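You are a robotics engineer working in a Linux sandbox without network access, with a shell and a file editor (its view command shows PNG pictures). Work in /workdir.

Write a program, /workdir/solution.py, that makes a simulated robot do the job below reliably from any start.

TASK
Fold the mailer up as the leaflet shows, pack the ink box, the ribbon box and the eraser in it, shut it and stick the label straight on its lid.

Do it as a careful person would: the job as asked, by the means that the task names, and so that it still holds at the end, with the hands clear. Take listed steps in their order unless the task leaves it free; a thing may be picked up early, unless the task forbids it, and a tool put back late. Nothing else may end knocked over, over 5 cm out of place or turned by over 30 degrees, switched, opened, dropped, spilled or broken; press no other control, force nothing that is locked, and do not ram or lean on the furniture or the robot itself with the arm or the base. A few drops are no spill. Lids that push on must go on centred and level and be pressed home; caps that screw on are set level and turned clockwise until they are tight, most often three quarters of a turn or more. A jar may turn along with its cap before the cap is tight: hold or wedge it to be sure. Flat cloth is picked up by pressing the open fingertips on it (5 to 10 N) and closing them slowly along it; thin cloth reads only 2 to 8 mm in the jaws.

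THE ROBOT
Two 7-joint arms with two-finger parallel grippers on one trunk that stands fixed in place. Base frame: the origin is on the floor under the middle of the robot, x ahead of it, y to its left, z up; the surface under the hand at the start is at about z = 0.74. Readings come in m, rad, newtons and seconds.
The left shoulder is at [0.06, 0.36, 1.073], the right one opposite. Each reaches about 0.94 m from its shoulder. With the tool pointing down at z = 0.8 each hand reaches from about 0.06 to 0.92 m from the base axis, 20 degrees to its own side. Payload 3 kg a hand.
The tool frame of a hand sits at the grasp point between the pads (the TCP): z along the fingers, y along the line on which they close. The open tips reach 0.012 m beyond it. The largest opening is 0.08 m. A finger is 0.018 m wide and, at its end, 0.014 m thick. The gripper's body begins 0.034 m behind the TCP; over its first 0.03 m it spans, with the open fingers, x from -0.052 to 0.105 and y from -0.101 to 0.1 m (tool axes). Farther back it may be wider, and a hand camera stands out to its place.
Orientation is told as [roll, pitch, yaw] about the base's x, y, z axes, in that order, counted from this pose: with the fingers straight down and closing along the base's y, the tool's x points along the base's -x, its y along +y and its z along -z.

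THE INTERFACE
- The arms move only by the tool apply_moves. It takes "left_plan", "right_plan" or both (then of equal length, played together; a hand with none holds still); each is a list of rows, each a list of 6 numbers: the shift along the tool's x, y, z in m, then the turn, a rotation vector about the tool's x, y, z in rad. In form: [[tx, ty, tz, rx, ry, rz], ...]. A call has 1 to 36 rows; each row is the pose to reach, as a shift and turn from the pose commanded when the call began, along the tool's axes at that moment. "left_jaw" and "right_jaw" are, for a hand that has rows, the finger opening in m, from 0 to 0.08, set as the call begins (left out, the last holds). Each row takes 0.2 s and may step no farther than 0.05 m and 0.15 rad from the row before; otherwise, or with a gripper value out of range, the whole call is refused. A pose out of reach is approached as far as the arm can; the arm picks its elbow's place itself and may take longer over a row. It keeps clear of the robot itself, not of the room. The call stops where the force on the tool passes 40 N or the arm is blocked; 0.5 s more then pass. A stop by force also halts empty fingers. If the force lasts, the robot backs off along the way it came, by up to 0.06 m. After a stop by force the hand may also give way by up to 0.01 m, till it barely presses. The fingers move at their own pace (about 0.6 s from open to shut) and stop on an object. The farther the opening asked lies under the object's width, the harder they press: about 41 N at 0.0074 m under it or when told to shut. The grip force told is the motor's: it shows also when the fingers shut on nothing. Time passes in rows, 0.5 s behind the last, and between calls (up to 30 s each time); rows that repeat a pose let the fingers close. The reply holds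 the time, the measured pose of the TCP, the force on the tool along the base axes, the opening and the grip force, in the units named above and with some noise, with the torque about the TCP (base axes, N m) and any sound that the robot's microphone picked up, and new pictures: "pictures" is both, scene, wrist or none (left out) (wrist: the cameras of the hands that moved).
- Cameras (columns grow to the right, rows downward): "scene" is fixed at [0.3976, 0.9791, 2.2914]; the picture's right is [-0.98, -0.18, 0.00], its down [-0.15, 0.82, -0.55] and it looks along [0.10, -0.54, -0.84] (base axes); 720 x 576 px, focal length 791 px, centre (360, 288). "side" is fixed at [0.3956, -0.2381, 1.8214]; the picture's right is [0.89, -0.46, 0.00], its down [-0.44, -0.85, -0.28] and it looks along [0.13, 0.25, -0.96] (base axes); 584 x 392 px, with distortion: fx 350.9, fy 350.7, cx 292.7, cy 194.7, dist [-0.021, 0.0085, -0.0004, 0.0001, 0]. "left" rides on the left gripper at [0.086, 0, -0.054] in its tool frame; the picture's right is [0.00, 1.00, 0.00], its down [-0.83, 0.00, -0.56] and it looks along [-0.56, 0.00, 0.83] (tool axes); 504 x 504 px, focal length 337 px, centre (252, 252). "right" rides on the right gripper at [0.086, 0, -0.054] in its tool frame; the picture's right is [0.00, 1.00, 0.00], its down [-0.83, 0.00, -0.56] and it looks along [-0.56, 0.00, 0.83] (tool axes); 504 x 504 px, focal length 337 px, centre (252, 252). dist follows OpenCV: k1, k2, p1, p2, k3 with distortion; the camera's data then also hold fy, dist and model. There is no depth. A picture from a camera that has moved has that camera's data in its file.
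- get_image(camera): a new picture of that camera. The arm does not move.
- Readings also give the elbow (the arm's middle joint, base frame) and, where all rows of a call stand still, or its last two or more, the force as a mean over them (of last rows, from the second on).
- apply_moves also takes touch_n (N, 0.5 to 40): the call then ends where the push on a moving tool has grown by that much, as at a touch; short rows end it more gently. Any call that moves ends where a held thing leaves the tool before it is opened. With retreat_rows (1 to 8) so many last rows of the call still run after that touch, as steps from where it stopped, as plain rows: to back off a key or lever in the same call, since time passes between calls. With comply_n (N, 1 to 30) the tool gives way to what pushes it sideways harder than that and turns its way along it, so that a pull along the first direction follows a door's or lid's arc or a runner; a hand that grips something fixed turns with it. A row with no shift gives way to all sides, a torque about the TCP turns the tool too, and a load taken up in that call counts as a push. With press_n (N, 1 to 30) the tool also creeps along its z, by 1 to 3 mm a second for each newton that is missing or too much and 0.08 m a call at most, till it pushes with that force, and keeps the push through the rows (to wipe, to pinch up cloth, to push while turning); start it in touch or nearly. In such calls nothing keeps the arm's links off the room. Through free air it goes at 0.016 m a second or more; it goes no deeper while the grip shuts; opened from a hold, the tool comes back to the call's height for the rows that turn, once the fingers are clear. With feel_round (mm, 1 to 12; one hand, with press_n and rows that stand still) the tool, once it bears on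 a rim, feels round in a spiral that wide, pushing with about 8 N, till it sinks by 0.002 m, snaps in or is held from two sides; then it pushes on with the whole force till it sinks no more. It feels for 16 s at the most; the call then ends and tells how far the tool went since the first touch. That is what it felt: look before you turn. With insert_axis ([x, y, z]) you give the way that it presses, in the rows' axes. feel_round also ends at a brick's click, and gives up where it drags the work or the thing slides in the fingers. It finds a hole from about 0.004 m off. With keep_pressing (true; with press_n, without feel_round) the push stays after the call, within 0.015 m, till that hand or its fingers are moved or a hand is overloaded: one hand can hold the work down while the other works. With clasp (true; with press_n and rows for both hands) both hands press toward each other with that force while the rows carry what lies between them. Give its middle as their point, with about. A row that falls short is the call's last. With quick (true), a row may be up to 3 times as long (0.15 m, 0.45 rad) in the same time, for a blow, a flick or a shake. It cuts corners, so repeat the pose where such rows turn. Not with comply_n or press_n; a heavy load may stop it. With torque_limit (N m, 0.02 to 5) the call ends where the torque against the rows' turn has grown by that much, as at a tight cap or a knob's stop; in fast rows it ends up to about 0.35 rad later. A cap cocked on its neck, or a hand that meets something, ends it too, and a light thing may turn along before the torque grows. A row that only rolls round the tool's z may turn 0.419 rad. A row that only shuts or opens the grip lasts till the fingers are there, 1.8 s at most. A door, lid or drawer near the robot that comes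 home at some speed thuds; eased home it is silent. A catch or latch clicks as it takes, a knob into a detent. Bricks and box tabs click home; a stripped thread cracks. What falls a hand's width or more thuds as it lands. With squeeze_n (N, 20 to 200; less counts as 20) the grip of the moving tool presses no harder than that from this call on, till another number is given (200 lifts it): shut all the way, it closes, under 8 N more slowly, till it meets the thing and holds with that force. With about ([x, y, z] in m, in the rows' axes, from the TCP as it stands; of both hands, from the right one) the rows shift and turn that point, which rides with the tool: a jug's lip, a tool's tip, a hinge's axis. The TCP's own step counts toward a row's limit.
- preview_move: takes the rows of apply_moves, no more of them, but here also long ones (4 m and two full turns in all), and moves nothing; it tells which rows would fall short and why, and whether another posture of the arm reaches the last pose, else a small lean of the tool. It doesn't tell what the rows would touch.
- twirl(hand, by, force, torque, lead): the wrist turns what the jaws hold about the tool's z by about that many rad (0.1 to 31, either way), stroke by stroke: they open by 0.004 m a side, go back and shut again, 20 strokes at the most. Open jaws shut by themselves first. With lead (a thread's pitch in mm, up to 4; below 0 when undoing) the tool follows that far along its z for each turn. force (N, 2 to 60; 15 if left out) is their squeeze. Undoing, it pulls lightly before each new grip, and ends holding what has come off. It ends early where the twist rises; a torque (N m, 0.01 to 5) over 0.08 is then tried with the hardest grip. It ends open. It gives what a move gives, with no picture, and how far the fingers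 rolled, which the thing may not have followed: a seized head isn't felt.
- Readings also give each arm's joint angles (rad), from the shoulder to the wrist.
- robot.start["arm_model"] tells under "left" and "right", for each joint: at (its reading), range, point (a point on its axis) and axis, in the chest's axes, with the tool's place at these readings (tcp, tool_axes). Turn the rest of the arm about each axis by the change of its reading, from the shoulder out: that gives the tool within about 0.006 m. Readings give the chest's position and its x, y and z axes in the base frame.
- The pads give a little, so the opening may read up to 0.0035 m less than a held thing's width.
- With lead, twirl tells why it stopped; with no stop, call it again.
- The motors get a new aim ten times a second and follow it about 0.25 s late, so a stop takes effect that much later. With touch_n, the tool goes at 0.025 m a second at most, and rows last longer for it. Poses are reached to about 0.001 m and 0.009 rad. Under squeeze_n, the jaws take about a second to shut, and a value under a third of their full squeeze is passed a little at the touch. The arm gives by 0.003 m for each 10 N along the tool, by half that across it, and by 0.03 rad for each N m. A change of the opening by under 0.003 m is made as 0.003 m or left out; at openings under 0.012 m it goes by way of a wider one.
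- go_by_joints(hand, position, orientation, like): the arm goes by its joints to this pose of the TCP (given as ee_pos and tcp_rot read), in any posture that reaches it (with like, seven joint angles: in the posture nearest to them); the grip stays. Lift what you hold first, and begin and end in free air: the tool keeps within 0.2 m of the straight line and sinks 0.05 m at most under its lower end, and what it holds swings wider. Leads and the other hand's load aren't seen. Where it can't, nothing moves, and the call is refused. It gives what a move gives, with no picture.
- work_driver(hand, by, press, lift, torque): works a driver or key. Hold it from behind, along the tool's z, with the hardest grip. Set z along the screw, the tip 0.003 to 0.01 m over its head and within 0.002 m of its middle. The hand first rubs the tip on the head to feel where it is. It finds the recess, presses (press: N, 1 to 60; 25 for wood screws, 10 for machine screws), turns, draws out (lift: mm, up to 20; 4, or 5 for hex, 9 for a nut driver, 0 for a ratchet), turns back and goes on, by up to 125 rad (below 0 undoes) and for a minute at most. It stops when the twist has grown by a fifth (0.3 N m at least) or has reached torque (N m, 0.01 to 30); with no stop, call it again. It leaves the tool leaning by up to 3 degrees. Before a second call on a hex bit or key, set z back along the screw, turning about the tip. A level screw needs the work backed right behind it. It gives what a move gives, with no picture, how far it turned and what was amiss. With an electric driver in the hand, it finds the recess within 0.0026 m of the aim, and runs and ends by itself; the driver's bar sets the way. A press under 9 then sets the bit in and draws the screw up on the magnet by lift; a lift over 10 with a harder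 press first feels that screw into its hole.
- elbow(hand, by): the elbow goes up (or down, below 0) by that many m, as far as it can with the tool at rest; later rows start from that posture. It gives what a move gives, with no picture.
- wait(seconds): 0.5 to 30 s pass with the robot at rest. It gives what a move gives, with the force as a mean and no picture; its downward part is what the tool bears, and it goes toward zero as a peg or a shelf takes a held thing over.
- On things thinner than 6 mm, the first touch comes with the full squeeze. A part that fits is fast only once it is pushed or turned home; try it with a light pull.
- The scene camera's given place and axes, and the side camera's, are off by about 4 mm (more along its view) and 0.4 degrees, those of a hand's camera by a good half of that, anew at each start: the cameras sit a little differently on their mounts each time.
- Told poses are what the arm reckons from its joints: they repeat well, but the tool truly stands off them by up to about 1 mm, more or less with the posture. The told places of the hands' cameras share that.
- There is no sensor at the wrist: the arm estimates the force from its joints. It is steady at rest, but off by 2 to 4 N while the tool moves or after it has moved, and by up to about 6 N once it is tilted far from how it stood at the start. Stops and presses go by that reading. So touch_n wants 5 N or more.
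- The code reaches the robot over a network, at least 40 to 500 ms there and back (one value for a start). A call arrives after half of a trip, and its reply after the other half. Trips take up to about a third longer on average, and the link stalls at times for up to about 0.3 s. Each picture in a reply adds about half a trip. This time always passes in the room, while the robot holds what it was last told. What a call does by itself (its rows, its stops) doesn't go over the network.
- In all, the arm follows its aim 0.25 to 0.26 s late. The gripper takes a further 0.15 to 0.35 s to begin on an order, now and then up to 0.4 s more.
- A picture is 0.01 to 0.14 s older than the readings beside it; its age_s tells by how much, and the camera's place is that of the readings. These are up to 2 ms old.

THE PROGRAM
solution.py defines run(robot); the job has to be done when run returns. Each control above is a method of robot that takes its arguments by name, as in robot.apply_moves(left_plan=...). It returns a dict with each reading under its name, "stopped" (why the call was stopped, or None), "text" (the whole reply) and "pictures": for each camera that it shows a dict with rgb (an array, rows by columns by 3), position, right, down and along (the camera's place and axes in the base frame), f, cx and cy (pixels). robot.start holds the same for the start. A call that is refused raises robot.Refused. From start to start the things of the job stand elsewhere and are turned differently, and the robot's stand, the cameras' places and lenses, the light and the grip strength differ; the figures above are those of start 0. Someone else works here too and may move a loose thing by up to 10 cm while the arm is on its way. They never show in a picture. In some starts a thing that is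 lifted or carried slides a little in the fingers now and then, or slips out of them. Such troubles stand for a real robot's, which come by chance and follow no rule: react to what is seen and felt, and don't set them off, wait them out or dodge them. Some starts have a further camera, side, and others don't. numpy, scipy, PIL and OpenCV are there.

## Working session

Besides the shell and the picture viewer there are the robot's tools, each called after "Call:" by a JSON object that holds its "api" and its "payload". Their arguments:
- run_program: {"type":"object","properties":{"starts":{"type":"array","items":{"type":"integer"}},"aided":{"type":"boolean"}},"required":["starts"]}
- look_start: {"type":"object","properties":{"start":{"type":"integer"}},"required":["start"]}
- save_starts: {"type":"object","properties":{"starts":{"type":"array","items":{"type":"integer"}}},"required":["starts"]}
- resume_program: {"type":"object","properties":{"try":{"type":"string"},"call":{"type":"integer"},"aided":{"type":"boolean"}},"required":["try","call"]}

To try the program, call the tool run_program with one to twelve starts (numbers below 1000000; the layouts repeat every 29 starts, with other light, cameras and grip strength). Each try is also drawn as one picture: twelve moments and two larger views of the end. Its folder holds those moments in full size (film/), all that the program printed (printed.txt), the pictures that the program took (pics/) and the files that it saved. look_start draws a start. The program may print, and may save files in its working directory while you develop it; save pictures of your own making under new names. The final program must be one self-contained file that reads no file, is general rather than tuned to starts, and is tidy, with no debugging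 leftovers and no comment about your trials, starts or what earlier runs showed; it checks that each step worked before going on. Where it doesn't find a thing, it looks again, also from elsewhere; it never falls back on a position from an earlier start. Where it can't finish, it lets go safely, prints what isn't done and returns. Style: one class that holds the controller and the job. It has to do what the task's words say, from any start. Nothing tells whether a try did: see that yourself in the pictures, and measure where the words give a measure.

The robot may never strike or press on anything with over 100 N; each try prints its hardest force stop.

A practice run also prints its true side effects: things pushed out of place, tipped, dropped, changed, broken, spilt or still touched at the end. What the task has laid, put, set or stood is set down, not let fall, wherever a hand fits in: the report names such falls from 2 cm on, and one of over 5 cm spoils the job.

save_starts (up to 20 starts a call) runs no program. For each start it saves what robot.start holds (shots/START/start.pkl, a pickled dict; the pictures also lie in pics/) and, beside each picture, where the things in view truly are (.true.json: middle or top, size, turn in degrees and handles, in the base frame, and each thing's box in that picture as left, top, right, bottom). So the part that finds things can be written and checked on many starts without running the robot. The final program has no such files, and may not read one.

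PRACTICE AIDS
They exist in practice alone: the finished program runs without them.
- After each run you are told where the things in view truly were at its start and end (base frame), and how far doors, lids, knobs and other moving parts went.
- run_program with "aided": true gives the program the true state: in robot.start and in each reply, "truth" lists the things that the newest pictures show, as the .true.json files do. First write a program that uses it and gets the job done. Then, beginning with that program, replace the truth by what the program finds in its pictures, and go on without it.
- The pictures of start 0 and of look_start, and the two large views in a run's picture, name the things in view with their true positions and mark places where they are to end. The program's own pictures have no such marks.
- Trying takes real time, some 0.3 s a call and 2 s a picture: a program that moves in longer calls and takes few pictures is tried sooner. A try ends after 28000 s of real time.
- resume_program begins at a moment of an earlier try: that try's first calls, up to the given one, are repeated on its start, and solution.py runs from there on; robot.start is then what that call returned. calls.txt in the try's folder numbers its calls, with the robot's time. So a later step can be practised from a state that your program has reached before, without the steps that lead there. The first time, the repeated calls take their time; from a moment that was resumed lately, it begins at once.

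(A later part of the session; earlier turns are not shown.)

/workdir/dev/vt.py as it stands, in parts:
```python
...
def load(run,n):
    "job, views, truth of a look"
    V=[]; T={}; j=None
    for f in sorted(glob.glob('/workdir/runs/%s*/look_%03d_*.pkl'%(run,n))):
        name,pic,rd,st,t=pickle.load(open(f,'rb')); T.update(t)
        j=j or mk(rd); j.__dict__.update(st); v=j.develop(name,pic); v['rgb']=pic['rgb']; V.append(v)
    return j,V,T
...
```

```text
truly, at the start (base frame, m): mailer middle [0.454, -0.014, 0.741], turned -85.0 degrees; ink box middle [0.584, 0.256, 0.749], turned -146.0 degrees; mailer inside top [0.458, -0.014, 0.743], turned -85.0 degrees; ribbon box middle [0.611, 0.391, 0.748], turned 67.0 degrees; eraser middle [0.57, -0.343, 0.748], turned -16.0 degrees; label middle [0.652, -0.262, 0.799], turned -79.0 degrees; mailer left lid wing middle [0.604, 0.101, 0.741], turned to 0.0 degrees (shut 90.0, open 0.0); mailer left back ear middle [0.523, 0.104, 0.741], turned to 0.0 degrees (shut 90.0, open 0.0); label feeder middle [0.689, -0.254, 0.775], turned -79.0 degrees; mailer left inner wall middle [0.439, 0.17, 0.741], turned to -0.0 degrees (shut 90.0, open 0.0); mailer left wall top middle [0.441, 0.139, 0.741], turned to -0.0 degrees (shut 90.0, open 0.0); mailer right back ear middle [0.542, -0.12, 0.741], turned to 0.0 degrees (shut 90.0, open 0.0); mailer left outer wall middle [0.444, 0.107, 0.741], turned to -0.0 degrees (shut 90.0, open 0.0); mailer right lid wing middle [0.621, -0.103, 0.741], turned to 0.0 degrees (shut 90.0, open 0.0); mailer lid middle [0.612, -0.001, 0.741], turned to -0.0 degrees (shut 90.0, open 0.0); mailer right inner wall middle [0.469, -0.198, 0.741], turned to -0.0 degrees (shut 90.0, open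 0.0)
truly, at the end (base frame, m): mailer middle [0.487, 0.077, 0.741], turned -85.0 degrees; ink box middle [0.486, 0.118, 0.752], turned 6.0 degrees; mailer inside top [0.491, 0.077, 0.743], turned -85.0 degrees; ribbon box middle [0.492, 0.035, 0.751], turned -176.0 degrees; eraser middle [0.496, 0.076, 0.751], turned 5.0 degrees; label middle [0.488, 0.057, 0.798], turned -86.0 degrees; label feeder middle [0.688, -0.255, 0.775], turned -79.0 degrees; mailer left wall top middle [0.479, 0.166, 0.799], turned to 87.1 degrees (shut 90.0, open 0.0); mailer left outer wall middle [0.479, 0.17, 0.77], turned to 89.5 degrees (shut 90.0, open 0.0); mailer left back ear middle [0.508, 0.169, 0.768], turned to 89.4 degrees (shut 90.0, open 0.0); mailer left inner wall middle [0.48, 0.163, 0.771], turned to 92.1 degrees (shut 90.0, open 0.0); mailer left front ear middle [0.45, 0.164, 0.769], turned to 89.4 degrees (shut 90.0, open 0.0); mailer left lid wing middle [0.481, 0.154, 0.776], turned to 103.2 degrees (shut 90.0, open 0.0); mailer right wall top middle [0.495, -0.013, 0.799], turned to 86.6 degrees (shut 90.0, open 0.0)
truly, parts that move: mailer left lid wing turns from 90 (shut) to 0 (open) degrees: 0 at the start, 0 to 172 on the way, 103.2 at the end; mailer left back ear turns from 90 (shut) to 0 (open) degrees: 0 at the start, -1.3 to 148.4 on the way, 89.4 at the end; mailer left inner wall turns from 90 (shut) to 0 (open) degrees: -0 at the start, -0 to 154.6 on the way, 92.1 at the end; mailer left wall top turns from 90 (shut) to 0 (open) degrees: -0 at the start, -1.6 to 89.6 on the way, 87.1 at the end; mailer right back ear turns from 90 (shut) to 0 (open) degrees: 0 at the start, -1.3 to 144.9 on the way, 89.4 at the end; mailer left outer wall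 turns from 90 (shut) to 0 (open) degrees: -0 at the start, -0.1 to 90.2 on the way, 89.5 at the end; mailer right lid wing turns from 90 (shut) to 0 (open) degrees: 0 at the start, -0.6 to 172 on the way, 94.1 at the end; mailer lid turns from 90 (shut) to 0 (open) degrees: -0 at the start, -57.8 to 91.5 on the way, 91.5 at the end
done

start 104: the program ran to its end; ended at 1152 s after 561 calls; force stops 0; side effects: none; picture: runs/119_start104/film.png
truly, at the start (base frame, m): mailer middle [0.514, 0.064, 0.741], turned -177.0 degrees; ink box middle [0.388, 0.25, 0.749], turned 12.0 degrees; mailer inside top [0.514, 0.06, 0.743], turned -177.0 degrees; ribbon box middle [0.536, 0.371, 0.748], turned 109.0 degrees; eraser middle [0.383, -0.298, 0.748], turned 40.0 degrees; label middle [0.53, -0.31, 0.799], turned -90.0 degrees; label feeder middle [0.567, -0.31, 0.775], turned -90.0 degrees; mailer tuck flap middle [0.527, -0.169, 0.741], turned to -0.0 degrees (shut 90.0, open 0.0); mailer left lid wing middle [0.625, -0.089, 0.741], turned to 0.0 degrees (shut 90.0, open 0.0); mailer lid middle [0.523, -0.094, 0.741], turned to -0.0 degrees (shut 90.0, open 0.0); mailer left front ear middle [0.622, 0.148, 0.741], turned to -0.0 degrees (shut 90.0, open 0.0); mailer left back ear middle [0.63, -0.009, 0.741], turned to 0.0 degrees (shut 90.0, open 0.0); mailer front wall middle [0.51, 0.144, 0.741], turned to 0.0 degrees (shut 90.0, open 0.0); mailer back wall middle [0.518, -0.016, 0.741], turned to -0.0 degrees (shut 90.0, open 0.0); mailer right lid wing middle [0.42, -0.1, 0.741], turned to 0.0 degrees (shut 90.0, open 0.0); mailer left outer wall middle [0.636, 0.07, 0.741], turned to -0.0 degrees (shut 90.0, open 0.0)
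truly, at the end (base frame, m): mailer middle [0.487, 0.067, 0.741], turned -84.0 degrees; ink box middle [0.486, 0.109, 0.752], turned 1.0 degrees; mailer inside top [0.491, 0.068, 0.743], turned -84.0 degrees; ribbon box middle [0.494, 0.024, 0.751], turned -175.0 degrees; eraser middle [0.493, 0.065, 0.751], turned 6.0 degrees; label middle [0.49, 0.048, 0.798], turned -83.0 degrees; label feeder middle [0.567, -0.31, 0.775], turned -90.0 degrees; mailer left wall top middle [0.477, 0.157, 0.799], turned to 87.4 degrees (shut 90.0, open 0.0); mailer left outer wall middle [0.477, 0.16, 0.77], turned to 89.5 degrees (shut 90.0, open 0.0); mailer left back ear middle [0.506, 0.16, 0.768], turned to 89.4 degrees (shut 90.0, open 0.0); mailer left inner wall middle [0.478, 0.153, 0.771], turned to 91.9 degrees (shut 90.0, open 0.0); mailer left front ear middle [0.448, 0.154, 0.769], turned to 89.4 degrees (shut 90.0, open 0.0); mailer left lid wing middle [0.48, 0.144, 0.776], turned to 103.3 degrees (shut 90.0, open 0.0); mailer right wall top middle [0.496, -0.023, 0.799], turned to 87.2 degrees (shut 90.0, open 0.0)
truly, parts that move: mailer tuck flap turns from 90 (shut) to 0 (open) degrees: -0 at the start, -2.4 to 113.7 on the way, 88 at the end; mailer left lid wing turns from 90 (shut) to 0 (open) degrees: 0 at the start, 0 to 172 on the way, 103.3 at the end; mailer lid turns from 90 (shut) to 0 (open) degrees: -0 at the start, -57.7 to 91.5 on the way, 91.5 at the end; mailer left front ear turns from 90 (shut) to 0 (open) degrees: -0 at the start, -43.2 to 145.2 on the way, 89.4 at the end; mailer left back ear turns from 90 (shut) to 0 (open) degrees: 0 at the start, -0.8 to 146.6 on the way, 89.4 at the end; mailer front wall turns from 90 (shut) to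 0 (open) degrees: 0 at the start, 0 to 153.3 on the way, 89.3 at the end; mailer back wall turns from 90 (shut) to 0 (open) degrees: -0 at the start, -0 to 91.3 on the way, 91.2 at the end; mailer right lid wing turns from 90 (shut) to 0 (open) degrees: 0 at the start, -0.1 to 172 on the way, 91.4 at the end
trouble: the ribbon box was not caught
done

start 105: the program ran to its end; ended at 1256 s after 554 calls; force stops 0; side effects: none; picture: runs/119_start105/film.png
truly, at the start (base frame, m): mailer middle [0.45, -0.082, 0.741], turned -54.0 degrees; ink box middle [0.52, 0.305, 0.749], turned -77.0 degrees; mailer inside top [0.454, -0.079, 0.743], turned -54.0 degrees; ribbon box middle [0.592, 0.185, 0.748], turned 103.0 degrees; eraser middle [0.362, -0.421, 0.748], turned -58.0 degrees; label middle [0.535, -0.395, 0.799], turned -76.0 degrees; label feeder middle [0.572, -0.386, 0.775], turned -76.0 degrees; mailer left back ear middle [0.448, 0.055, 0.741], turned to 0.0 degrees (shut 90.0, open 0.0); mailer left lid wing middle [0.519, 0.094, 0.741], turned to 0.0 degrees (shut 90.0, open 0.0); mailer back wall middle [0.515, -0.035, 0.741], turned to -0.0 degrees (shut 90.0, open 0.0); mailer left outer wall middle [0.379, 0.017, 0.741], turned to -0.0 degrees (shut 90.0, open 0.0); mailer lid middle [0.579, 0.011, 0.741], turned to -0.0 degrees (shut 90.0, open 0.0); mailer left wall top middle [0.36, 0.043, 0.741], turned to -0.0 degrees (shut 90.0, open 0.0); mailer left inner wall middle [0.342, 0.068, 0.741], turned to -0.0 degrees (shut 90.0, open 0.0); mailer right inner wall middle [0.558, -0.232, 0.741], turned to -0.0 degrees (shut 90.0, open 0.0); mailer tuck flap middle [0.639, 0.055, 0.741], turned to -0.0 degrees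 (shut 90.0, open 0.0)
truly, at the end (base frame, m): mailer middle [0.484, 0.039, 0.741], turned -87.0 degrees; ink box middle [0.484, 0.08, 0.752], turned 3.0 degrees; mailer inside top [0.488, 0.039, 0.743], turned -87.0 degrees; ribbon box middle [0.487, -0.005, 0.751], turned -178.0 degrees; eraser middle [0.493, 0.034, 0.751], turned 3.0 degrees; label middle [0.486, 0.019, 0.798], turned -88.0 degrees; label feeder middle [0.572, -0.386, 0.775], turned -76.0 degrees; mailer left wall top middle [0.48, 0.129, 0.799], turned to 87.4 degrees (shut 90.0, open 0.0); mailer left outer wall middle [0.48, 0.132, 0.77], turned to 89.5 degrees (shut 90.0, open 0.0); mailer left back ear middle [0.509, 0.13, 0.768], turned to 89.4 degrees (shut 90.0, open 0.0); mailer left inner wall middle [0.48, 0.125, 0.771], turned to 91.9 degrees (shut 90.0, open 0.0); mailer left front ear middle [0.451, 0.128, 0.769], turned to 89.4 degrees (shut 90.0, open 0.0); mailer left lid wing middle [0.482, 0.116, 0.776], turned to 103.2 degrees (shut 90.0, open 0.0); mailer right wall top middle [0.488, -0.051, 0.799], turned to 87.5 degrees (shut 90.0, open 0.0); mailer right outer wall middle [0.488, -0.055, 0.77], turned to 89.5 degrees (shut 90.0, open 0.0); mailer right front ear middle [0.459, -0.053, 0.769], turned to 89.4 degrees (shut 90.0, open 0.0)
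truly, parts that move: mailer left back ear turns from 90 (shut) to 0 (open) degrees: 0 at the start, -1.2 to 146.5 on the way, 89.4 at the end; mailer left lid wing turns from 90 (shut) to 0 (open) degrees: 0 at the start, 0 to 172 on the way, 103.2 at the end; mailer back wall turns from 90 (shut) to 0 (open) degrees: -0 at the start, -0 to 91.3 on the way, 91.2 at the end; mailer left outer wall turns from 90 (shut) to 0 (open) degrees: -0 at the start, -0 to 90.4 on the way, 89.5 at the end; mailer lid turns from 90 (shut) to 0 (open) degrees: -0 at the start, -57.7 to 91.5 on the way, 91.5 at the end; mailer left wall top turns from 90 (shut) to 0 (open) degrees: -0 at the start, -1.6 to 89.5 on the way, 87.4 at the end; mailer left inner wall turns from 90 (shut) to 0 (open) degrees: -0 at the start, -0 to 154.5 on the way, 91.9 at the end; mailer right inner wall turns from 90 (shut) to 0 (open) degrees: -0 at the start, -0.1 to 154.5 on the way, 91.8 at the end
done

start 106: the program ran to its end; ended at 1206 s after 544 calls; force stops 0; side effects: none; picture: runs/119_start106/film.png
truly, at the start (base frame, m): mailer middle [0.509, -0.154, 0.741], turned -111.0 degrees; ink box middle [0.475, 0.297, 0.749], turned 147.0 degrees; mailer inside top [0.512, -0.155, 0.743], turned -111.0 degrees; ribbon box middle [0.425, 0.112, 0.748], turned -18.0 degrees; eraser middle [0.514, -0.454, 0.748], turned -138.0 degrees; label middle [0.645, -0.428, 0.799], turned -75.0 degrees; mailer left inner wall middle [0.576, 0.018, 0.741], turned to -0.0 degrees (shut 90.0, open 0.0); mailer left wall top middle [0.564, -0.01, 0.741], turned to -0.0 degrees (shut 90.0, open 0.0); mailer left outer wall middle [0.553, -0.04, 0.741], turned to -0.0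 degrees (shut 90.0, open 0.0); mailer right inner wall middle [0.441, -0.326, 0.741], turned to -0.0 degrees (shut 90.0, open 0.0); mailer right wall top middle [0.453, -0.297, 0.741], turned to -0.0 degrees (shut 90.0, open 0.0); mailer left front ear middle [0.476, -0.021, 0.741], turned to -0.0 degrees (shut 90.0, open 0.0); mailer right outer wall middle [0.464, -0.267, 0.741], turned to -0.0 degrees (shut 90.0, open 0.0); mailer left back ear middle [0.623, -0.078, 0.741], turned to 0.0 degrees (shut 90.0, open 0.0); mailer right front ear middle [0.394, -0.23, 0.741], turned to -0.0 degrees (shut 90.0, open 0.0); mailer right back ear middle [0.541, -0.287, 0.741], turned to 0.0 degrees (shut 90.0, open 0.0)
truly, at the end (base frame, m): mailer middle [0.51, 0.038, 0.741], turned -87.0 degrees; ink box middle [0.512, 0.078, 0.752], turned -176.0 degrees; mailer inside top [0.514, 0.038, 0.743], turned -87.0 degrees; ribbon box middle [0.514, -0.005, 0.751], turned 1.0 degrees; label middle [0.512, 0.017, 0.798], turned -86.0 degrees; label feeder middle [0.681, -0.418, 0.775], turned -75.0 degrees; mailer left wall top middle [0.505, 0.128, 0.799], turned to 87.8 degrees (shut 90.0, open 0.0); mailer left outer wall middle [0.505, 0.132, 0.77], turned to 89.5 degrees (shut 90.0, open 0.0); mailer left front ear middle [0.476, 0.127, 0.769], turned to 89.4 degrees (shut 90.0, open 0.0); mailer left inner wall middle [0.505, 0.124, 0.771], turned to 91.5 degrees (shut 90.0, open 0.0); mailer left back ear middle [0.534, 0.13, 0.768], turned to 89.4 degrees (shut 90.0, open 0.0); mailer left lid wing middle [0.507, 0.115, 0.776], turned to 103.2 degrees (shut 90.0, open 0.0); mailer right wall top middle [0.515, -0.052, 0.799], turned to 86.9 degrees (shut 90.0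, open 0.0); mailer right outer wall middle [0.515, -0.055, 0.77], turned to 89.5 degrees (shut 90.0, open 0.0); mailer right front ear middle [0.485, -0.053, 0.769], turned to 89.4 degrees (shut 90.0, open 0.0); mailer right inner wall middle [0.515, -0.048, 0.771], turned to 92.4 degrees (shut 90.0, open 0.0)
truly, parts that move: mailer left inner wall turns from 90 (shut) to 0 (open) degrees: -0 at the start, -0 to 154.5 on the way, 91.5 at the end; mailer left wall top turns from 90 (shut) to 0 (open) degrees: -0 at the start, -1.6 to 89.8 on the way, 87.8 at the end; mailer left outer wall turns from 90 (shut) to 0 (open) degrees: -0 at the start, -0 to 90.5 on the way, 89.5 at the end; mailer right inner wall turns from 90 (shut) to 0 (open) degrees: -0 at the start, -0.1 to 154.5 on the way, 92.4 at the end; mailer right wall top turns from 90 (shut) to 0 (open) degrees: -0 at the start, -1.6 to 89.7 on the way, 86.9 at the end; mailer left front ear turns from 90 (shut) to 0 (open) degrees: -0 at the start, -32.9 to 147.6 on the way, 89.4 at the end; mailer right outer wall turns from 90 (shut) to 0 (open) degrees: -0 at the start, -0 to 90.4 on the way, 89.5 at the end; mailer left back ear turns from 90 (shut) to 0 (open) degrees: 0 at the start, -1.4 to 146.3 on the way, 89.4 at the end
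done

start 107: the program ran to its end; ended at 1294 s after 585 calls; force stops 0; side effects: none; picture: runs/119_start107/film.png
truly, at the start (base frame, m): mailer middle [0.679, 0.073, 0.741], turned 75.0 degrees; ink box middle [0.432, 0.384, 0.749], turned -138.0 degrees; mailer inside top [0.676, 0.074, 0.743], turned 75.0 degrees; ribbon box middle [0.682, 0.363, 0.748], turned 106.0 degrees; eraser middle [0.42, -0.148, 0.748], turned -71.0 degrees; label middle [0.51, -0.316, 0.799], turned -57.0 degrees; label feeder middle [0.541, -0.296, 0.775], turned -57.0 degrees; mailer right lid wing middle [0.554, 0.214, 0.741], turned to 0.0 degrees (shut 90.0, open 0.0); mailer left inner wall middle [0.63, -0.105, 0.741], turned to -0.0 degrees (shut 90.0, open 0.0); mailer right back ear middle [0.634, 0.202, 0.741], turned to 0.0 degrees (shut 90.0, open 0.0); mailer tuck flap middle [0.455, 0.135, 0.741], turned to -0.0 degrees (shut 90.0, open 0.0); mailer left wall top middle [0.638, -0.075, 0.741], turned to -0.0 degrees (shut 90.0, open 0.0); mailer lid middle [0.527, 0.115, 0.741], turned to -0.0 degrees (shut 90.0, open 0.0); mailer left outer wall middle [0.647, -0.045, 0.741], turned to -0.0 degrees (shut 90.0, open 0.0); mailer back wall middle [0.602, 0.094, 0.741], turned to -0.0 degrees (shut 90.0, open 0.0); mailer left back ear middle [0.574, -0.014, 0.741], turned to 0.0 degrees (shut 90.0, open 0.0)
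truly, at the end (base frame, m): mailer middle [0.501, 0.094, 0.741], turned -86.0 degrees; ink box middle [0.502, 0.136, 0.752], turned -176.0 degrees; mailer inside top [0.505, 0.095, 0.743], turned -86.0 degrees; eraser middle [0.51, 0.092, 0.751], turned 4.0 degrees; label middle [0.505, 0.074, 0.798], turned -86.0 degrees; label feeder middle [0.541, -0.296, 0.775], turned -57.0 degrees; mailer left wall top middle [0.495, 0.184, 0.799], turned to 87.9 degrees (shut 90.0, open 0.0); mailer left outer wall middle [0.495, 0.188, 0.77], turned to 89.5 degrees (shut 90.0, open 0.0); mailer left inner wall middle [0.495, 0.181, 0.771], turned to 91.4 degrees (shut 90.0, open 0.0); mailer left back ear middle [0.524, 0.186, 0.768], turned to 89.4 degrees (shut 90.0, open 0.0); mailer left front ear middle [0.466, 0.182, 0.769], turned to 89.4 degrees (shut 90.0, open 0.0); mailer left lid wing middle [0.497, 0.172, 0.776], turned to 103.3 degrees (shut 90.0, open 0.0)
truly, parts that move: mailer right lid wing turns from 90 (shut) to 0 (open) degrees: 0 at the start, -0.5 to 172 on the way, 91.2 at the end; mailer left inner wall turns from 90 (shut) to 0 (open) degrees: -0 at the start, -0 to 153.7 on the way, 91.4 at the end; mailer right back ear turns from 90 (shut) to 0 (open) degrees: 0 at the start, -1.4 to 149.7 on the way, 89.4 at the end; mailer tuck flap turns from 90 (shut) to 0 (open) degrees: -0 at the start, -2.4 to 112.7 on the way, 88 at the end; mailer left wall top turns from 90 (shut) to 0 (open) degrees: -0 at the start, -0.5 to 90.3 on the way, 87.9 at the end; mailer lid turns from 90 (shut) to 0 (open) degrees: -0 at the start, -57.8 to 91.5 on the way, 91.5 at the end; mailer left outer wall turns from 90 (shut) to 0 (open) degrees: -0 at the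 start, -0 to 90.5 on the way, 89.5 at the end; mailer back wall turns from 90 (shut) to 0 (open) degrees: -0 at the start, -0 to 91.3 on the way, 91.2 at the end
trouble: the eraser was not caught
done

start 108: the program ran to its end; ended at 1293 s after 580 calls; force stops 0; side effects: none; picture: runs/119_start108/film.png
truly, at the start (base frame, m): mailer middle [0.463, -0.05, 0.741], turned -19.0 degrees; ink box middle [0.431, 0.293, 0.749], turned -175.0 degrees; mailer inside top [0.465, -0.046, 0.743], turned -19.0 degrees; ribbon box middle [0.598, 0.248, 0.748], turned -90.0 degrees; eraser middle [0.61, -0.281, 0.748], turned -3.0 degrees; label middle [0.481, -0.416, 0.799], turned -74.0 degrees; mailer tuck flap middle [0.538, 0.171, 0.741], turned to -0.0 degrees (shut 90.0, open 0.0); mailer lid middle [0.514, 0.1, 0.741], turned to -0.0 degrees (shut 90.0, open 0.0); label feeder middle [0.517, -0.406, 0.775], turned -74.0 degrees; mailer right lid wing middle [0.611, 0.068, 0.741], turned to 0.0 degrees (shut 90.0, open 0.0); mailer left lid wing middle [0.417, 0.133, 0.741], turned to 0.0 degrees (shut 90.0, open 0.0); mailer right front ear middle [0.545, -0.16, 0.741], turned to -0.0 degrees (shut 90.0, open 0.0); mailer back wall middle [0.489, 0.026, 0.741], turned to -0.0 degrees (shut 90.0, open 0.0); mailer right inner wall middle [0.638, -0.109, 0.741], turned to -0.0 degrees (shut 90.0, open 0.0); mailer right wall top middle [0.609, -0.099, 0.741], turned to -0.0 degrees (shut 90.0, open 0.0); mailer right outer wall middle [0.579, -0.089, 0.741], turned to -0.0 degrees (shut 90.0, open 0.0)
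truly, at the end (base frame, m): mailer middle [0.466, 0.038, 0.741], turned -88.0 degrees; ink box middle [0.468, 0.078, 0.752], turned -177.0 degrees; mailer inside top [0.47, 0.038, 0.743], turned -88.0 degrees; ribbon box middle [0.468, -0.005, 0.751], turned 2.0 degrees; eraser middle [0.475, 0.033, 0.751], turned -178.0 degrees; label middle [0.466, 0.018, 0.798], turned -88.0 degrees; label feeder middle [0.517, -0.406, 0.775], turned -74.0 degrees; mailer left wall top middle [0.462, 0.128, 0.799], turned to 87.6 degrees (shut 90.0, open 0.0); mailer left outer wall middle [0.462, 0.132, 0.77], turned to 89.5 degrees (shut 90.0, open 0.0); mailer left back ear middle [0.491, 0.129, 0.768], turned to 89.4 degrees (shut 90.0, open 0.0); mailer left inner wall middle [0.462, 0.125, 0.771], turned to 91.7 degrees (shut 90.0, open 0.0); mailer left front ear middle [0.433, 0.127, 0.769], turned to 89.4 degrees (shut 90.0, open 0.0); mailer left lid wing middle [0.464, 0.115, 0.776], turned to 103.2 degrees (shut 90.0, open 0.0); mailer right wall top middle [0.47, -0.052, 0.799], turned to 86.8 degrees (shut 90.0, open 0.0); mailer right outer wall middle [0.47, -0.055, 0.77], turned to 89.5 degrees (shut 90.0, open 0.0); mailer right front ear middle [0.441, -0.053, 0.769], turned to 89.4 degrees (shut 90.0, open 0.0)
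truly, parts that move: mailer tuck flap turns from 90 (shut) to 0 (open) degrees: -0 at the start, -2.5 to 112.2 on the way, 88 at the end; mailer lid turns from 90 (shut) to 0 (open) degrees: -0 at the start, -58.2 to 91.5 on the way, 91.5 at the end; mailer right lid wing turns from 90 (shut) to 0 (open) degrees: 0 at the start, -0.2 to 172 on the way, 92.3 at the end; mailer left lid wing turns from 90 (shut) to 0 (open) degrees: 0 at the start, 0 to 172 on the way, 103.2 at the end; mailer right front ear turns from 90 (shut) to 0 (open) degrees: -0 at the start, -43.7 to 146.9 on the way, 89.4 at the end; mailer back wall turns from 90 (shut) to 0 (open) degrees: -0 at the start, -0 to 91.3 on the way, 91.2 at the end; mailer right inner wall turns from 90 (shut) to 0 (open) degrees: -0 at the start, -0.1 to 154.5 on the way, 92.5 at the end; mailer right wall top turns from 90 (shut) to 0 (open) degrees: -0 at the start, -1.5 to 89.8 on the way, 86.8 at the end
trouble: the ink box has slipped out
done

start 109: the program ran to its end; ended at 1355 s after 595 calls; force stops 0; side effects: none; picture: runs/119_start109/film.png
truly, at the start (base frame, m): mailer middle [0.475, -0.057, 0.741], turned -82.0 degrees; ink box middle [0.33, 0.28, 0.749], turned 89.0 degrees; mailer inside top [0.479, -0.056, 0.743], turned -82.0 degrees; ribbon box middle [0.523, 0.218, 0.748], turned -14.0 degrees; eraser middle [0.287, -0.267, 0.748], turned -151.0 degrees; label middle [0.377, -0.411, 0.799], turned -88.0 degrees; label feeder middle [0.415, -0.41, 0.775], turned -88.0 degrees; mailer right inner wall middle [0.5, -0.24, 0.741], turned to -0.0 degrees (shut 90.0, open 0.0); mailer right wall top middle [0.496, -0.209, 0.741], turned to -0.0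 degrees (shut 90.0, open 0.0); mailer left lid wing middle [0.619, 0.066, 0.741], turned to 0.0 degrees (shut 90.0, open 0.0); mailer right outer wall middle [0.492, -0.178, 0.741], turned to -0.0 degrees (shut 90.0, open 0.0); mailer right front ear middle [0.413, -0.179, 0.741], turned to -0.0 degrees (shut 90.0, open 0.0); mailer left back ear middle [0.538, 0.065, 0.741], turned to 0.0 degrees (shut 90.0, open 0.0); mailer right back ear middle [0.568, -0.158, 0.741], turned to 0.0 degrees (shut 90.0, open 0.0); mailer left inner wall middle [0.45, 0.126, 0.741], turned to -0.0 degrees (shut 90.0, open 0.0); mailer left wall top middle [0.455, 0.095, 0.741], turned to -0.0 degrees (shut 90.0, open 0.0)
truly, at the end (base frame, m): mailer middle [0.451, 0.037, 0.741], turned -87.0 degrees; ink box middle [0.454, 0.077, 0.752], turned -177.0 degrees; mailer inside top [0.455, 0.037, 0.743], turned -87.0 degrees; ribbon box middle [0.454, -0.006, 0.751], turned 3.0 degrees; eraser middle [0.46, 0.034, 0.751], turned -177.0 degrees; label middle [0.454, 0.017, 0.798], turned -88.0 degrees; label feeder middle [0.415, -0.41, 0.775], turned -88.0 degrees; mailer left wall top middle [0.447, 0.127, 0.799], turned to 88.3 degrees (shut 90.0, open 0.0); mailer left outer wall middle [0.447, 0.13, 0.77], turned to 89.5 degrees (shut 90.0, open 0.0); mailer left back ear middle [0.475, 0.128, 0.768], turned to 89.4 degrees (shut 90.0, open 0.0); mailer left inner wall middle [0.447, 0.123, 0.771], turned to 91.0 degrees (shut 90.0, open 0.0); mailer left lid wing middle [0.448, 0.114, 0.776], turned to 103.2 degrees (shut 90.0, open 0.0); mailer left front ear middle [0.417, 0.125, 0.769], turned to 89.4 degrees (shut 90.0, open 0.0); mailer right wall top middle [0.456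, -0.054, 0.799], turned to 87.1 degrees (shut 90.0, open 0.0); mailer right outer wall middle [0.456, -0.057, 0.77], turned to 89.5 degrees (shut 90.0, open 0.0); mailer right back ear middle [0.484, -0.052, 0.768], turned to 89.4 degrees (shut 90.0, open 0.0)
truly, parts that move: mailer right inner wall turns from 90 (shut) to 0 (open) degrees: -0 at the start, -0.1 to 154.4 on the way, 92.2 at the end; mailer right wall top turns from 90 (shut) to 0 (open) degrees: -0 at the start, -0.7 to 90.1 on the way, 87.1 at the end; mailer left lid wing turns from 90 (shut) to 0 (open) degrees: 0 at the start, 0 to 172 on the way, 103.2 at the end; mailer right outer wall turns from 90 (shut) to 0 (open) degrees: -0 at the start, -0 to 90.5 on the way, 89.5 at the end; mailer right front ear turns from 90 (shut) to 0 (open) degrees: -0 at the start, -43.4 to 146.9 on the way, 89.4 at the end; mailer left back ear turns from 90 (shut) to 0 (open) degrees: 0 at the start, -1.1 to 145.1 on the way, 89.4 at the end; mailer right back ear turns from 90 (shut) to 0 (open) degrees: 0 at the start, -1.1 to 144.2 on the way, 89.4 at the end; mailer left inner wall turns from 90 (shut) to 0 (open) degrees: -0 at the start, -0 to 154.6 on the way, 91 at the end
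done

start 110: the program ran to its end; ended at 1342 s after 634 calls; force stops 0; side effects: none; picture: runs/119_start110/film.png
truly, at the start (base frame, m): mailer middle [0.483, 0.024, 0.741], turned -17.0 degrees; ink box middle [0.526, 0.38, 0.749], turned -5.0 degrees; mailer inside top [0.484, 0.028, 0.743], turned -17.0 degrees; ribbon box middle [0.393, 0.361, 0.748], turned 154.0 degrees; eraser middle [0.435, -0.188, 0.748], turned 58.0 degrees; label middle [0.545, -0.193, 0.799], turned -108.0 degrees; mailer tuck flap middle [0.55, 0.247, 0.741], turned to -0.0 degrees (shut 90.0, open 0.0); label feeder middle [0.581, -0.205, 0.775], turned -108.0 degrees; mailer lid middle [0.528, 0.176, 0.741], turned to -0.0 degrees (shut 90.0, open 0.0); mailer right inner wall middle [0.66, -0.029, 0.741], turned to -0.0 degrees (shut 90.0, open 0.0); mailer right front ear middle [0.568, -0.084, 0.741], turned to -0.0 degrees (shut 90.0, open 0.0); mailer right lid wing middle [0.627, 0.146, 0.741], turned to 0.0 degrees (shut 90.0, open 0.0); mailer right wall top middle [0.63, -0.021, 0.741], turned to -0.0 degrees (shut 90.0, open 0.0); mailer right outer wall middle [0.599, -0.011, 0.741], turned to -0.0 degrees (shut 90.0, open 0.0); mailer left lid wing middle [0.43, 0.206, 0.741], turned to 0.0 degrees (shut 90.0, open 0.0); mailer back wall middle [0.506, 0.101, 0.741], turned to -0.0 degrees (shut 90.0, open 0.0)
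truly, at the end (base frame, m): mailer middle [0.471, 0.167, 0.741], turned -85.0 degrees; ink box middle [0.474, 0.208, 0.752], turned 5.0 degrees; mailer inside top [0.475, 0.167, 0.743], turned -85.0 degrees; ribbon box middle [0.477, 0.122, 0.751], turned -176.0 degrees; eraser middle [0.478, 0.163, 0.751], turned 5.0 degrees; label middle [0.473, 0.145, 0.798], turned -85.0 degrees; label feeder middle [0.581, -0.205, 0.775], turned -108.0 degrees; mailer left wall top middle [0.463, 0.257, 0.799], turned to 87.8 degrees (shut 90.0, open 0.0); mailer left outer wall middle [0.463, 0.26, 0.77], turned to 89.5 degrees (shut 90.0, open 0.0); mailer left back ear middle [0.491, 0.259, 0.768], turned to 89.4 degrees (shut 90.0, open 0.0); mailer left inner wall middle [0.463, 0.253, 0.771], turned to 91.5 degrees (shut 90.0, open 0.0); mailer left front ear middle [0.434, 0.254, 0.769], turned to 89.4 degrees (shut 90.0, open 0.0); mailer left lid wing middle [0.465, 0.244, 0.776], turned to 103.3 degrees (shut 90.0, open 0.0)
truly, parts that move: mailer tuck flap turns from 90 (shut) to 0 (open) degrees: -0 at the start, -2.5 to 112 on the way, 88 at the end; mailer lid turns from 90 (shut) to 0 (open) degrees: -0 at the start, -57.6 to 91.5 on the way, 91.5 at the end; mailer right inner wall turns from 90 (shut) to 0 (open) degrees: -0 at the start, -0.1 to 154.5 on the way, 92.7 at the end; mailer right front ear turns from 90 (shut) to 0 (open) degrees: -0 at the start, -42.2 to 145.2 on the way, 89.4 at the end; mailer right lid wing turns from 90 (shut) to 0 (open) degrees: 0 at the start, 0 to 172 on the way, 92.5 at the end; mailer right wall top turns from 90 (shut) to 0 (open) degrees: -0 at the start, -1.4 to 89.5 on the way, 86.6 at the end; mailer right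 outer wall turns from 90 (shut) to 0 (open) degrees: -0 at the start, -0 to 90.5 on the way, 89.5 at the end; mailer left lid wing turns from 90 (shut) to 0 (open) degrees: 0 at the start, 0 to 172 on the way, 103.3 at the end
trouble: the eraser has slipped out
done

start 111: the program ran to its end; ended at 1191 s after 561 calls; force stops 1, the hardest at 40 N; side effects: none; picture: runs/119_start111/film.png
truly, at the start (base frame, m): mailer middle [0.348, -0.107, 0.741], turned -74.0 degrees; ink box middle [0.369, 0.189, 0.749], turned 75.0 degrees; mailer inside top [0.352, -0.106, 0.743], turned -74.0 degrees; ribbon box middle [0.52, 0.143, 0.748], turned 113.0 degrees; eraser middle [0.239, -0.312, 0.748], turned 71.0 degrees; label middle [0.518, -0.308, 0.799], turned -70.0 degrees; label feeder middle [0.553, -0.296, 0.775], turned -70.0 degrees; mailer left lid wing middle [0.472, 0.036, 0.741], turned to 0.0 degrees (shut 90.0, open 0.0); mailer left back ear middle [0.392, 0.023, 0.741], turned to 0.0 degrees (shut 90.0, open 0.0); mailer right lid wing middle [0.53, -0.161, 0.741], turned to 0.0 degrees (shut 90.0, open 0.0); mailer right inner wall middle [0.4, -0.284, 0.741], turned to -0.0 degrees (shut 90.0, open 0.0); mailer right back ear middle [0.455, -0.193, 0.741], turned to 0.0 degrees (shut 90.0, open 0.0); mailer lid middle [0.501, -0.063, 0.741], turned to -0.0 degrees (shut 90.0, open 0.0); mailer tuck flap middle [0.572, -0.042, 0.741], turned to -0.0 degrees (shut 90.0, open 0.0); mailer right wall top middle [0.391, -0.255, 0.741], turned to -0.0 degrees (shut 90.0, open 0.0); mailer back wall middle [0.425, -0.084, 0.741], turned to -0.0 degrees (shut 90.0, open 0.0)
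truly, at the end (base frame, m): mailer middle [0.385, 0.047, 0.741], turned -85.0 degrees; ink box middle [0.386, 0.087, 0.752], turned -174.0 degrees; mailer inside top [0.389, 0.047, 0.743], turned -85.0 degrees; ribbon box middle [0.39, 0.003, 0.751], turned -175.0 degrees; eraser middle [0.388, 0.045, 0.751], turned 6.0 degrees; label middle [0.389, 0.027, 0.798], turned -84.0 degrees; label feeder middle [0.553, -0.296, 0.775], turned -70.0 degrees; mailer left wall top middle [0.377, 0.137, 0.799], turned to 87.7 degrees (shut 90.0, open 0.0); mailer left back ear middle [0.405, 0.139, 0.768], turned to 89.4 degrees (shut 90.0, open 0.0); mailer left outer wall middle [0.377, 0.14, 0.77], turned to 89.5 degrees (shut 90.0, open 0.0); mailer left inner wall middle [0.377, 0.133, 0.771], turned to 91.6 degrees (shut 90.0, open 0.0); mailer left lid wing middle [0.379, 0.124, 0.776], turned to 103.2 degrees (shut 90.0, open 0.0); mailer left front ear middle [0.348, 0.134, 0.769], turned to 89.4 degrees (shut 90.0, open 0.0); mailer right wall top middle [0.394, -0.043, 0.799], turned to 87.2 degrees (shut 90.0, open 0.0); mailer right outer wall middle [0.394, -0.046, 0.77], turned to 89.5 degrees (shut 90.0, open 0.0); mailer right back ear middle [0.422, -0.04, 0.768], turned to 89.4 degrees (shut 90.0, open 0.0)
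truly, parts that move: mailer left lid wing turns from 90 (shut) to 0 (open) degrees: 0 at the start, 0 to 172 on the way, 103.2 at the end; mailer left back ear turns from 90 (shut) to 0 (open) degrees: 0 at the start, -1.4 to 148.2 on the way, 89.4 at the end; mailer right lid wing turns from 90 (shut) to 0 (open) degrees: 0 at the start, -0.2 to 172 on the way, 91.6 at the end; mailer right inner wall turns from 90 (shut) to 0 (open) degrees: -0 at the start, -0.1 to 154.6 on the way, 92.1 at the end; mailer right back ear turns from 90 (shut) to 0 (open) degrees: 0 at the start, -1.5 to 151.1 on the way, 89.4 at the end; mailer lid turns from 90 (shut) to 0 (open) degrees: -0 at the start, -57.7 to 91.5 on the way, 91.5 at the end; mailer tuck flap turns from 90 (shut) to 0 (open) degrees: -0 at the start, -2.5 to 112.2 on the way, 88 at the end; mailer right wall top turns from 90 (shut) to 0 (open) degrees: -0 at the start, -1.5 to 90.1 on the way, 87.2 at the end
done
```

```bash
cd /workdir; cp solution.py dev/final_119.py; ls runs/119_start100; ls runs/119_start100/pics | tail -40 | tr '\n' ' '; cat dev/mont.py; head -5 runs/119_start100/calls.txt; grep -c . runs/119_start100/calls.txt
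```

```text
calls.txt
film
film.png
pics
printed.txt
solution.py
416_right.json 416_right.png 422_left.json 422_left.png 435_left.json 435_left.png 439_left.json 439_left.png 452_left.json 452_left.png 458_right.json 458_right.png 470_right.json 470_right.png 475_left.json 475_left.png 475_right.json 475_right.png 517_left.json 517_left.png 517_right.json 517_right.png 534_left.json 534_left.png 534_right.json 534_right.png 546_left.json 546_left.png 546_right.json 546_right.png 552_right.json 552_right.png 569_left.json 569_left.png 612_left.json 612_left.png 612_right.json 612_right.png 617_left.json 617_left.png import sys,glob,os
from PIL import Image,ImageDraw
# usage: mont.py pattern cols width [run]
runs=sorted(glob.glob('/workdir/runs/*'),key=lambda p:int(os.path.basename(p).split('_')[0]))
d=runs[-1] if len(sys.argv)<5 else [r for r in runs if os.path.basename(r).startswith(sys.argv[4])][0]
fs=[]
for p in sys.argv[1].split(','): fs+=sorted(glob.glob(d+'/'+p+'.png'))
fs=[f for f in fs if '/000_' not in f]
n=int(sys.argv[2]); w=int(sys.argv[3]); ims=[Image.open(f).convert('RGB') for f in fs]
h=max(int(w*i.height/i.width) for i in ims)
W=Image.new('RGB',(w*n,h*((len(ims)+n-1)//n)))
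for k,(f,i) in enumerate(zip(fs,ims)):
    i=i.resize((w,int(w*i.height/i.width)),Image.LANCZOS); ImageDraw.Draw(i).text((3,3),os.path.basename(f),fill=(255,255,0)); W.paste(i,(w*(k%n),h*(k//n)))
W.save('/workdir/tmp/a.png'); print(d,len(fs))
1 1.4 s apply_moves
2 2.6 s apply_moves
3 4.0 s apply_moves
4 5.2 s apply_moves
5 5.9 s apply_moves
561
```

View /workdir/runs/119_start106/film.png

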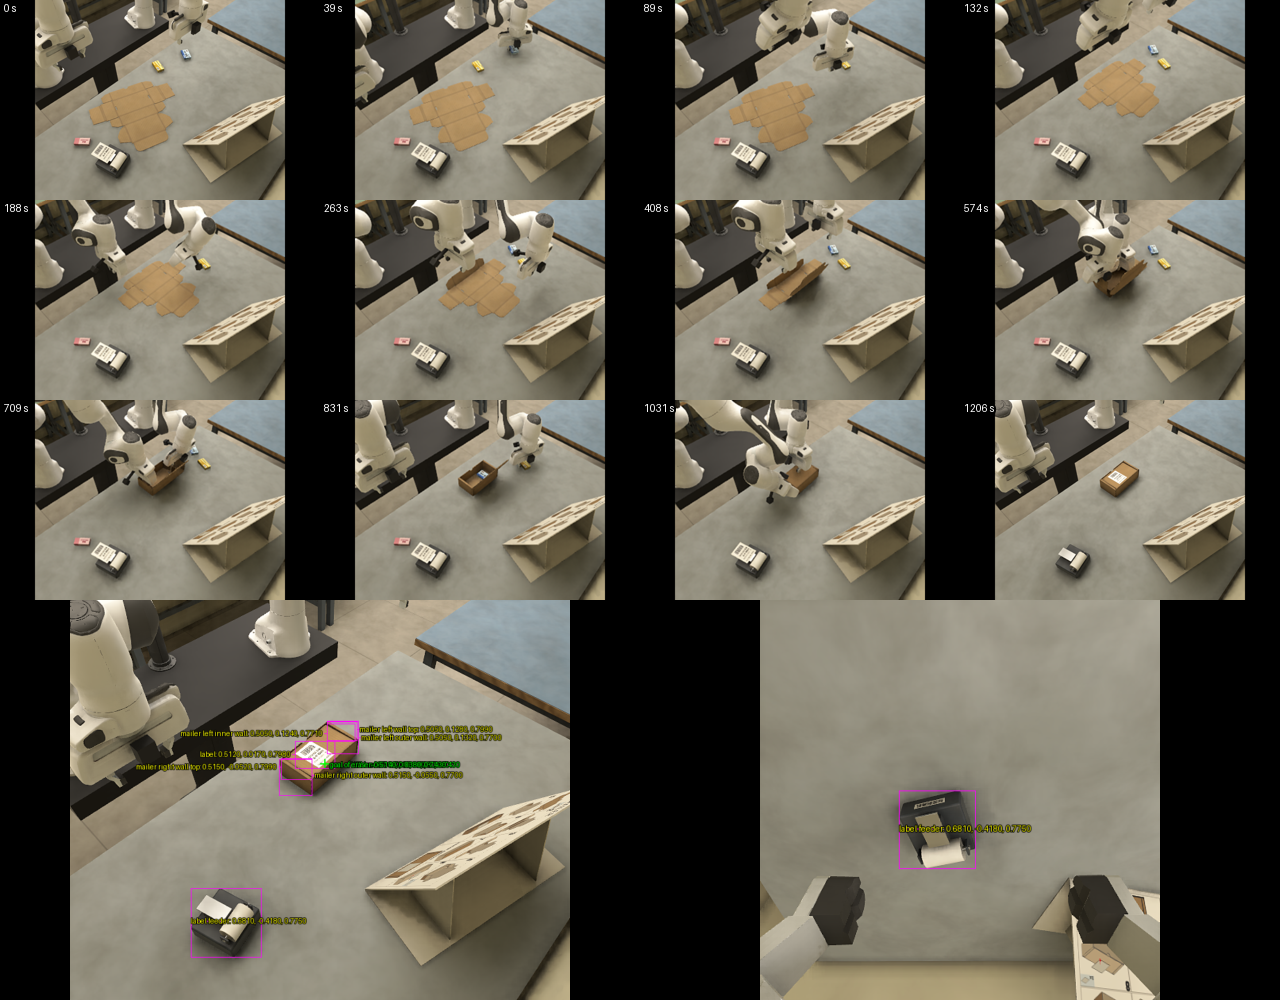

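```bash
cd /workdir; cat > dev/chk.py <<'E'
# usage: chk.py RUNPREFIX -> tmp/a.png: the last look into the tray and the last look at the lid, per start
import sys,glob,os,json,numpy as np
from PIL import Image,ImageDraw
runs=sorted(glob.glob('/workdir/runs/%s_*'%sys.argv[1])); n=6; S=250
W=Image.new('RGB',(S*n,2*S*((len(runs)+n-1)//n)))
for k,r in enumerate(runs):
    fs=sorted(glob.glob(r+'/pics/*_left.png')+glob.glob(r+'/pics/*_right.png'),key=lambda f:int(os.path.basename(f).split('_')[0]))
    tray=None
    for f in fs:
        j=json.load(open(f[:-4]+'.json')); j=j.get('camera',j)
        a=np.array(j['along']); d=np.array(j['down'])
        single=len(glob.glob(f.rsplit('_',1)[0]+'_*.png'))==1
        if single and a[2]<-0.9 and d[0]<-0.8 and abs(j['position'][2]-1.04)<0.02: tray=f
    for row,f in enumerate((tray,fs[-1])):
        if f is None: continue
        m=110 if row==0 else 100
        i=Image.open(f).convert('RGB').crop((m,m,504-m,504-m)).resize((S,S),Image.LANCZOS); ImageDraw.Draw(i).text((3,3),r.split('start')[-1]+' '+os.path.basename(f),fill=(255,255,0))
        W.paste(i,(S*(k%n),S*(2*(k//n)+row)))
W.save('/workdir/tmp/a.png')
E
cat runs/119_start100/pics/470_right.json; python3 dev/chk.py 119
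```

```text
{"position": [0.3833, 0.0499, 1.0414], "right": [-0.0261, 0.9996, -0.0009], "down": [0.9677, 0.0255, 0.251], "along": [0.2509, 0.0057, -0.968], "f": 337.1, "cx": 252.0, "cy": 252.0, "age_s": 0.048}
```

View /workdir/tmp/a.png

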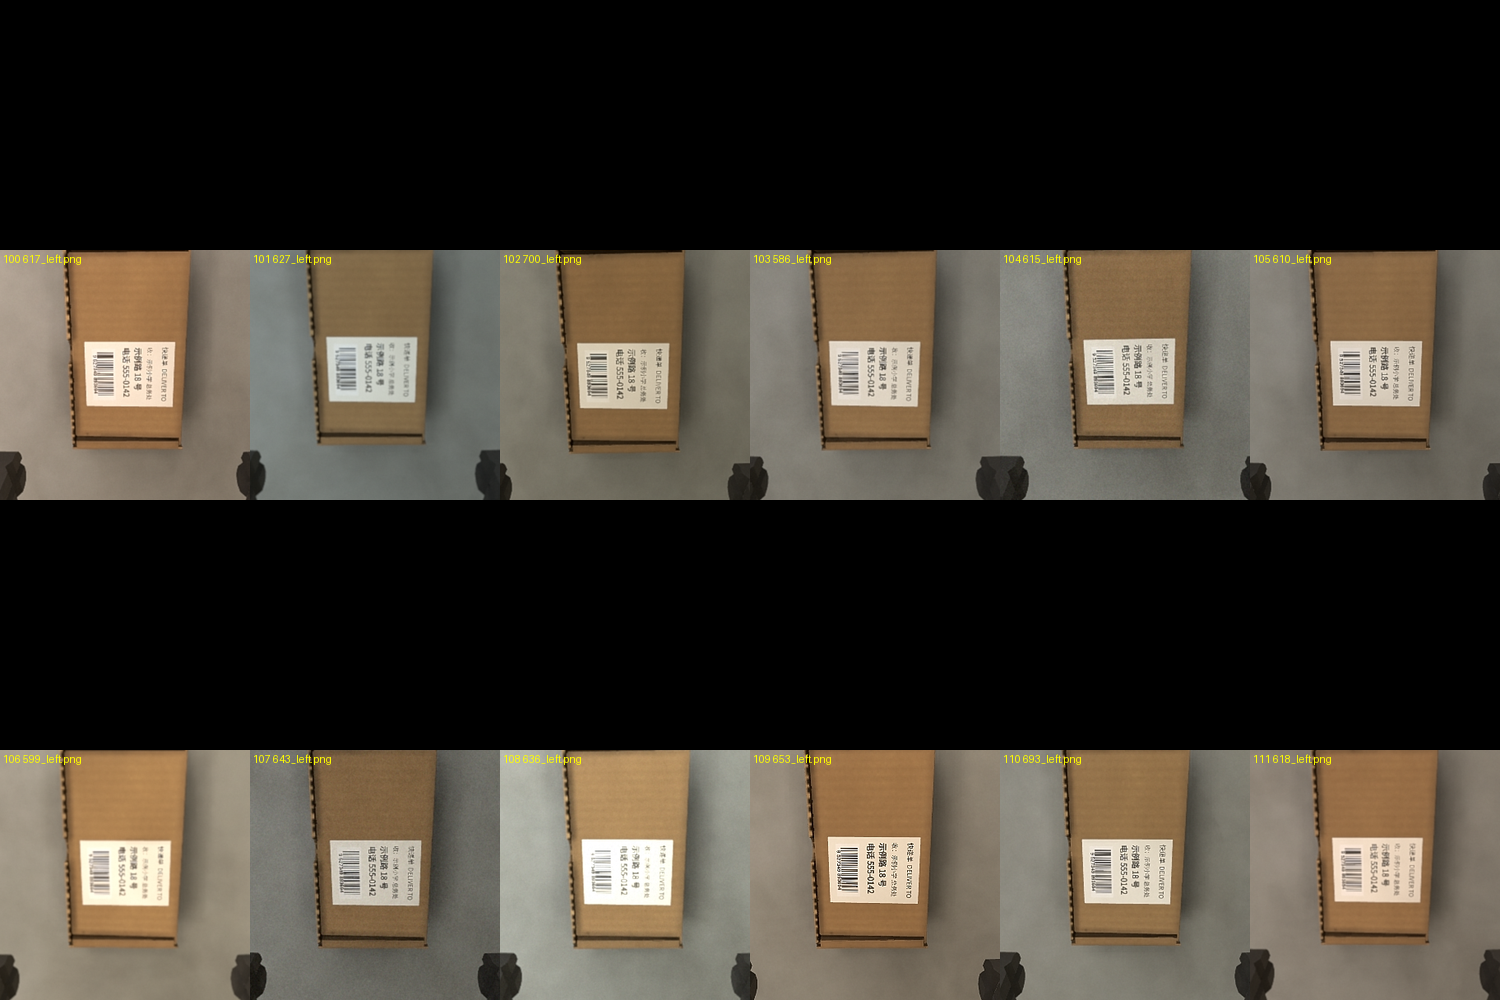

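```bash
cd /workdir; sed -i 's/d\[0\]<-0.8/d[0]>0.8/' dev/chk.py; python3 dev/chk.py 119; python3 - <<'E'
from PIL import Image
W=Image.open('/workdir/tmp/a.png'); V=Image.new('RGB',(1500,500)); V.paste(W.crop((0,0,1500,250)),(0,0)); V.paste(W.crop((0,500,1500,750)),(0,250)); V.save('/workdir/tmp/a.png')
E
ls tmp | head -40; python3 - <<'E'
import json
for t in json.load(open('/workdir/start0/pics/000_scene.true.json')) if __import__('os').path.exists('/workdir/start0/pics/000_scene.true.json') else []:
    print(t)
E
```

```text
a.png
b.png
geo.py
m0.png
m12.png
m18.png
m24.png
m6.png
probe.py
t.py
```

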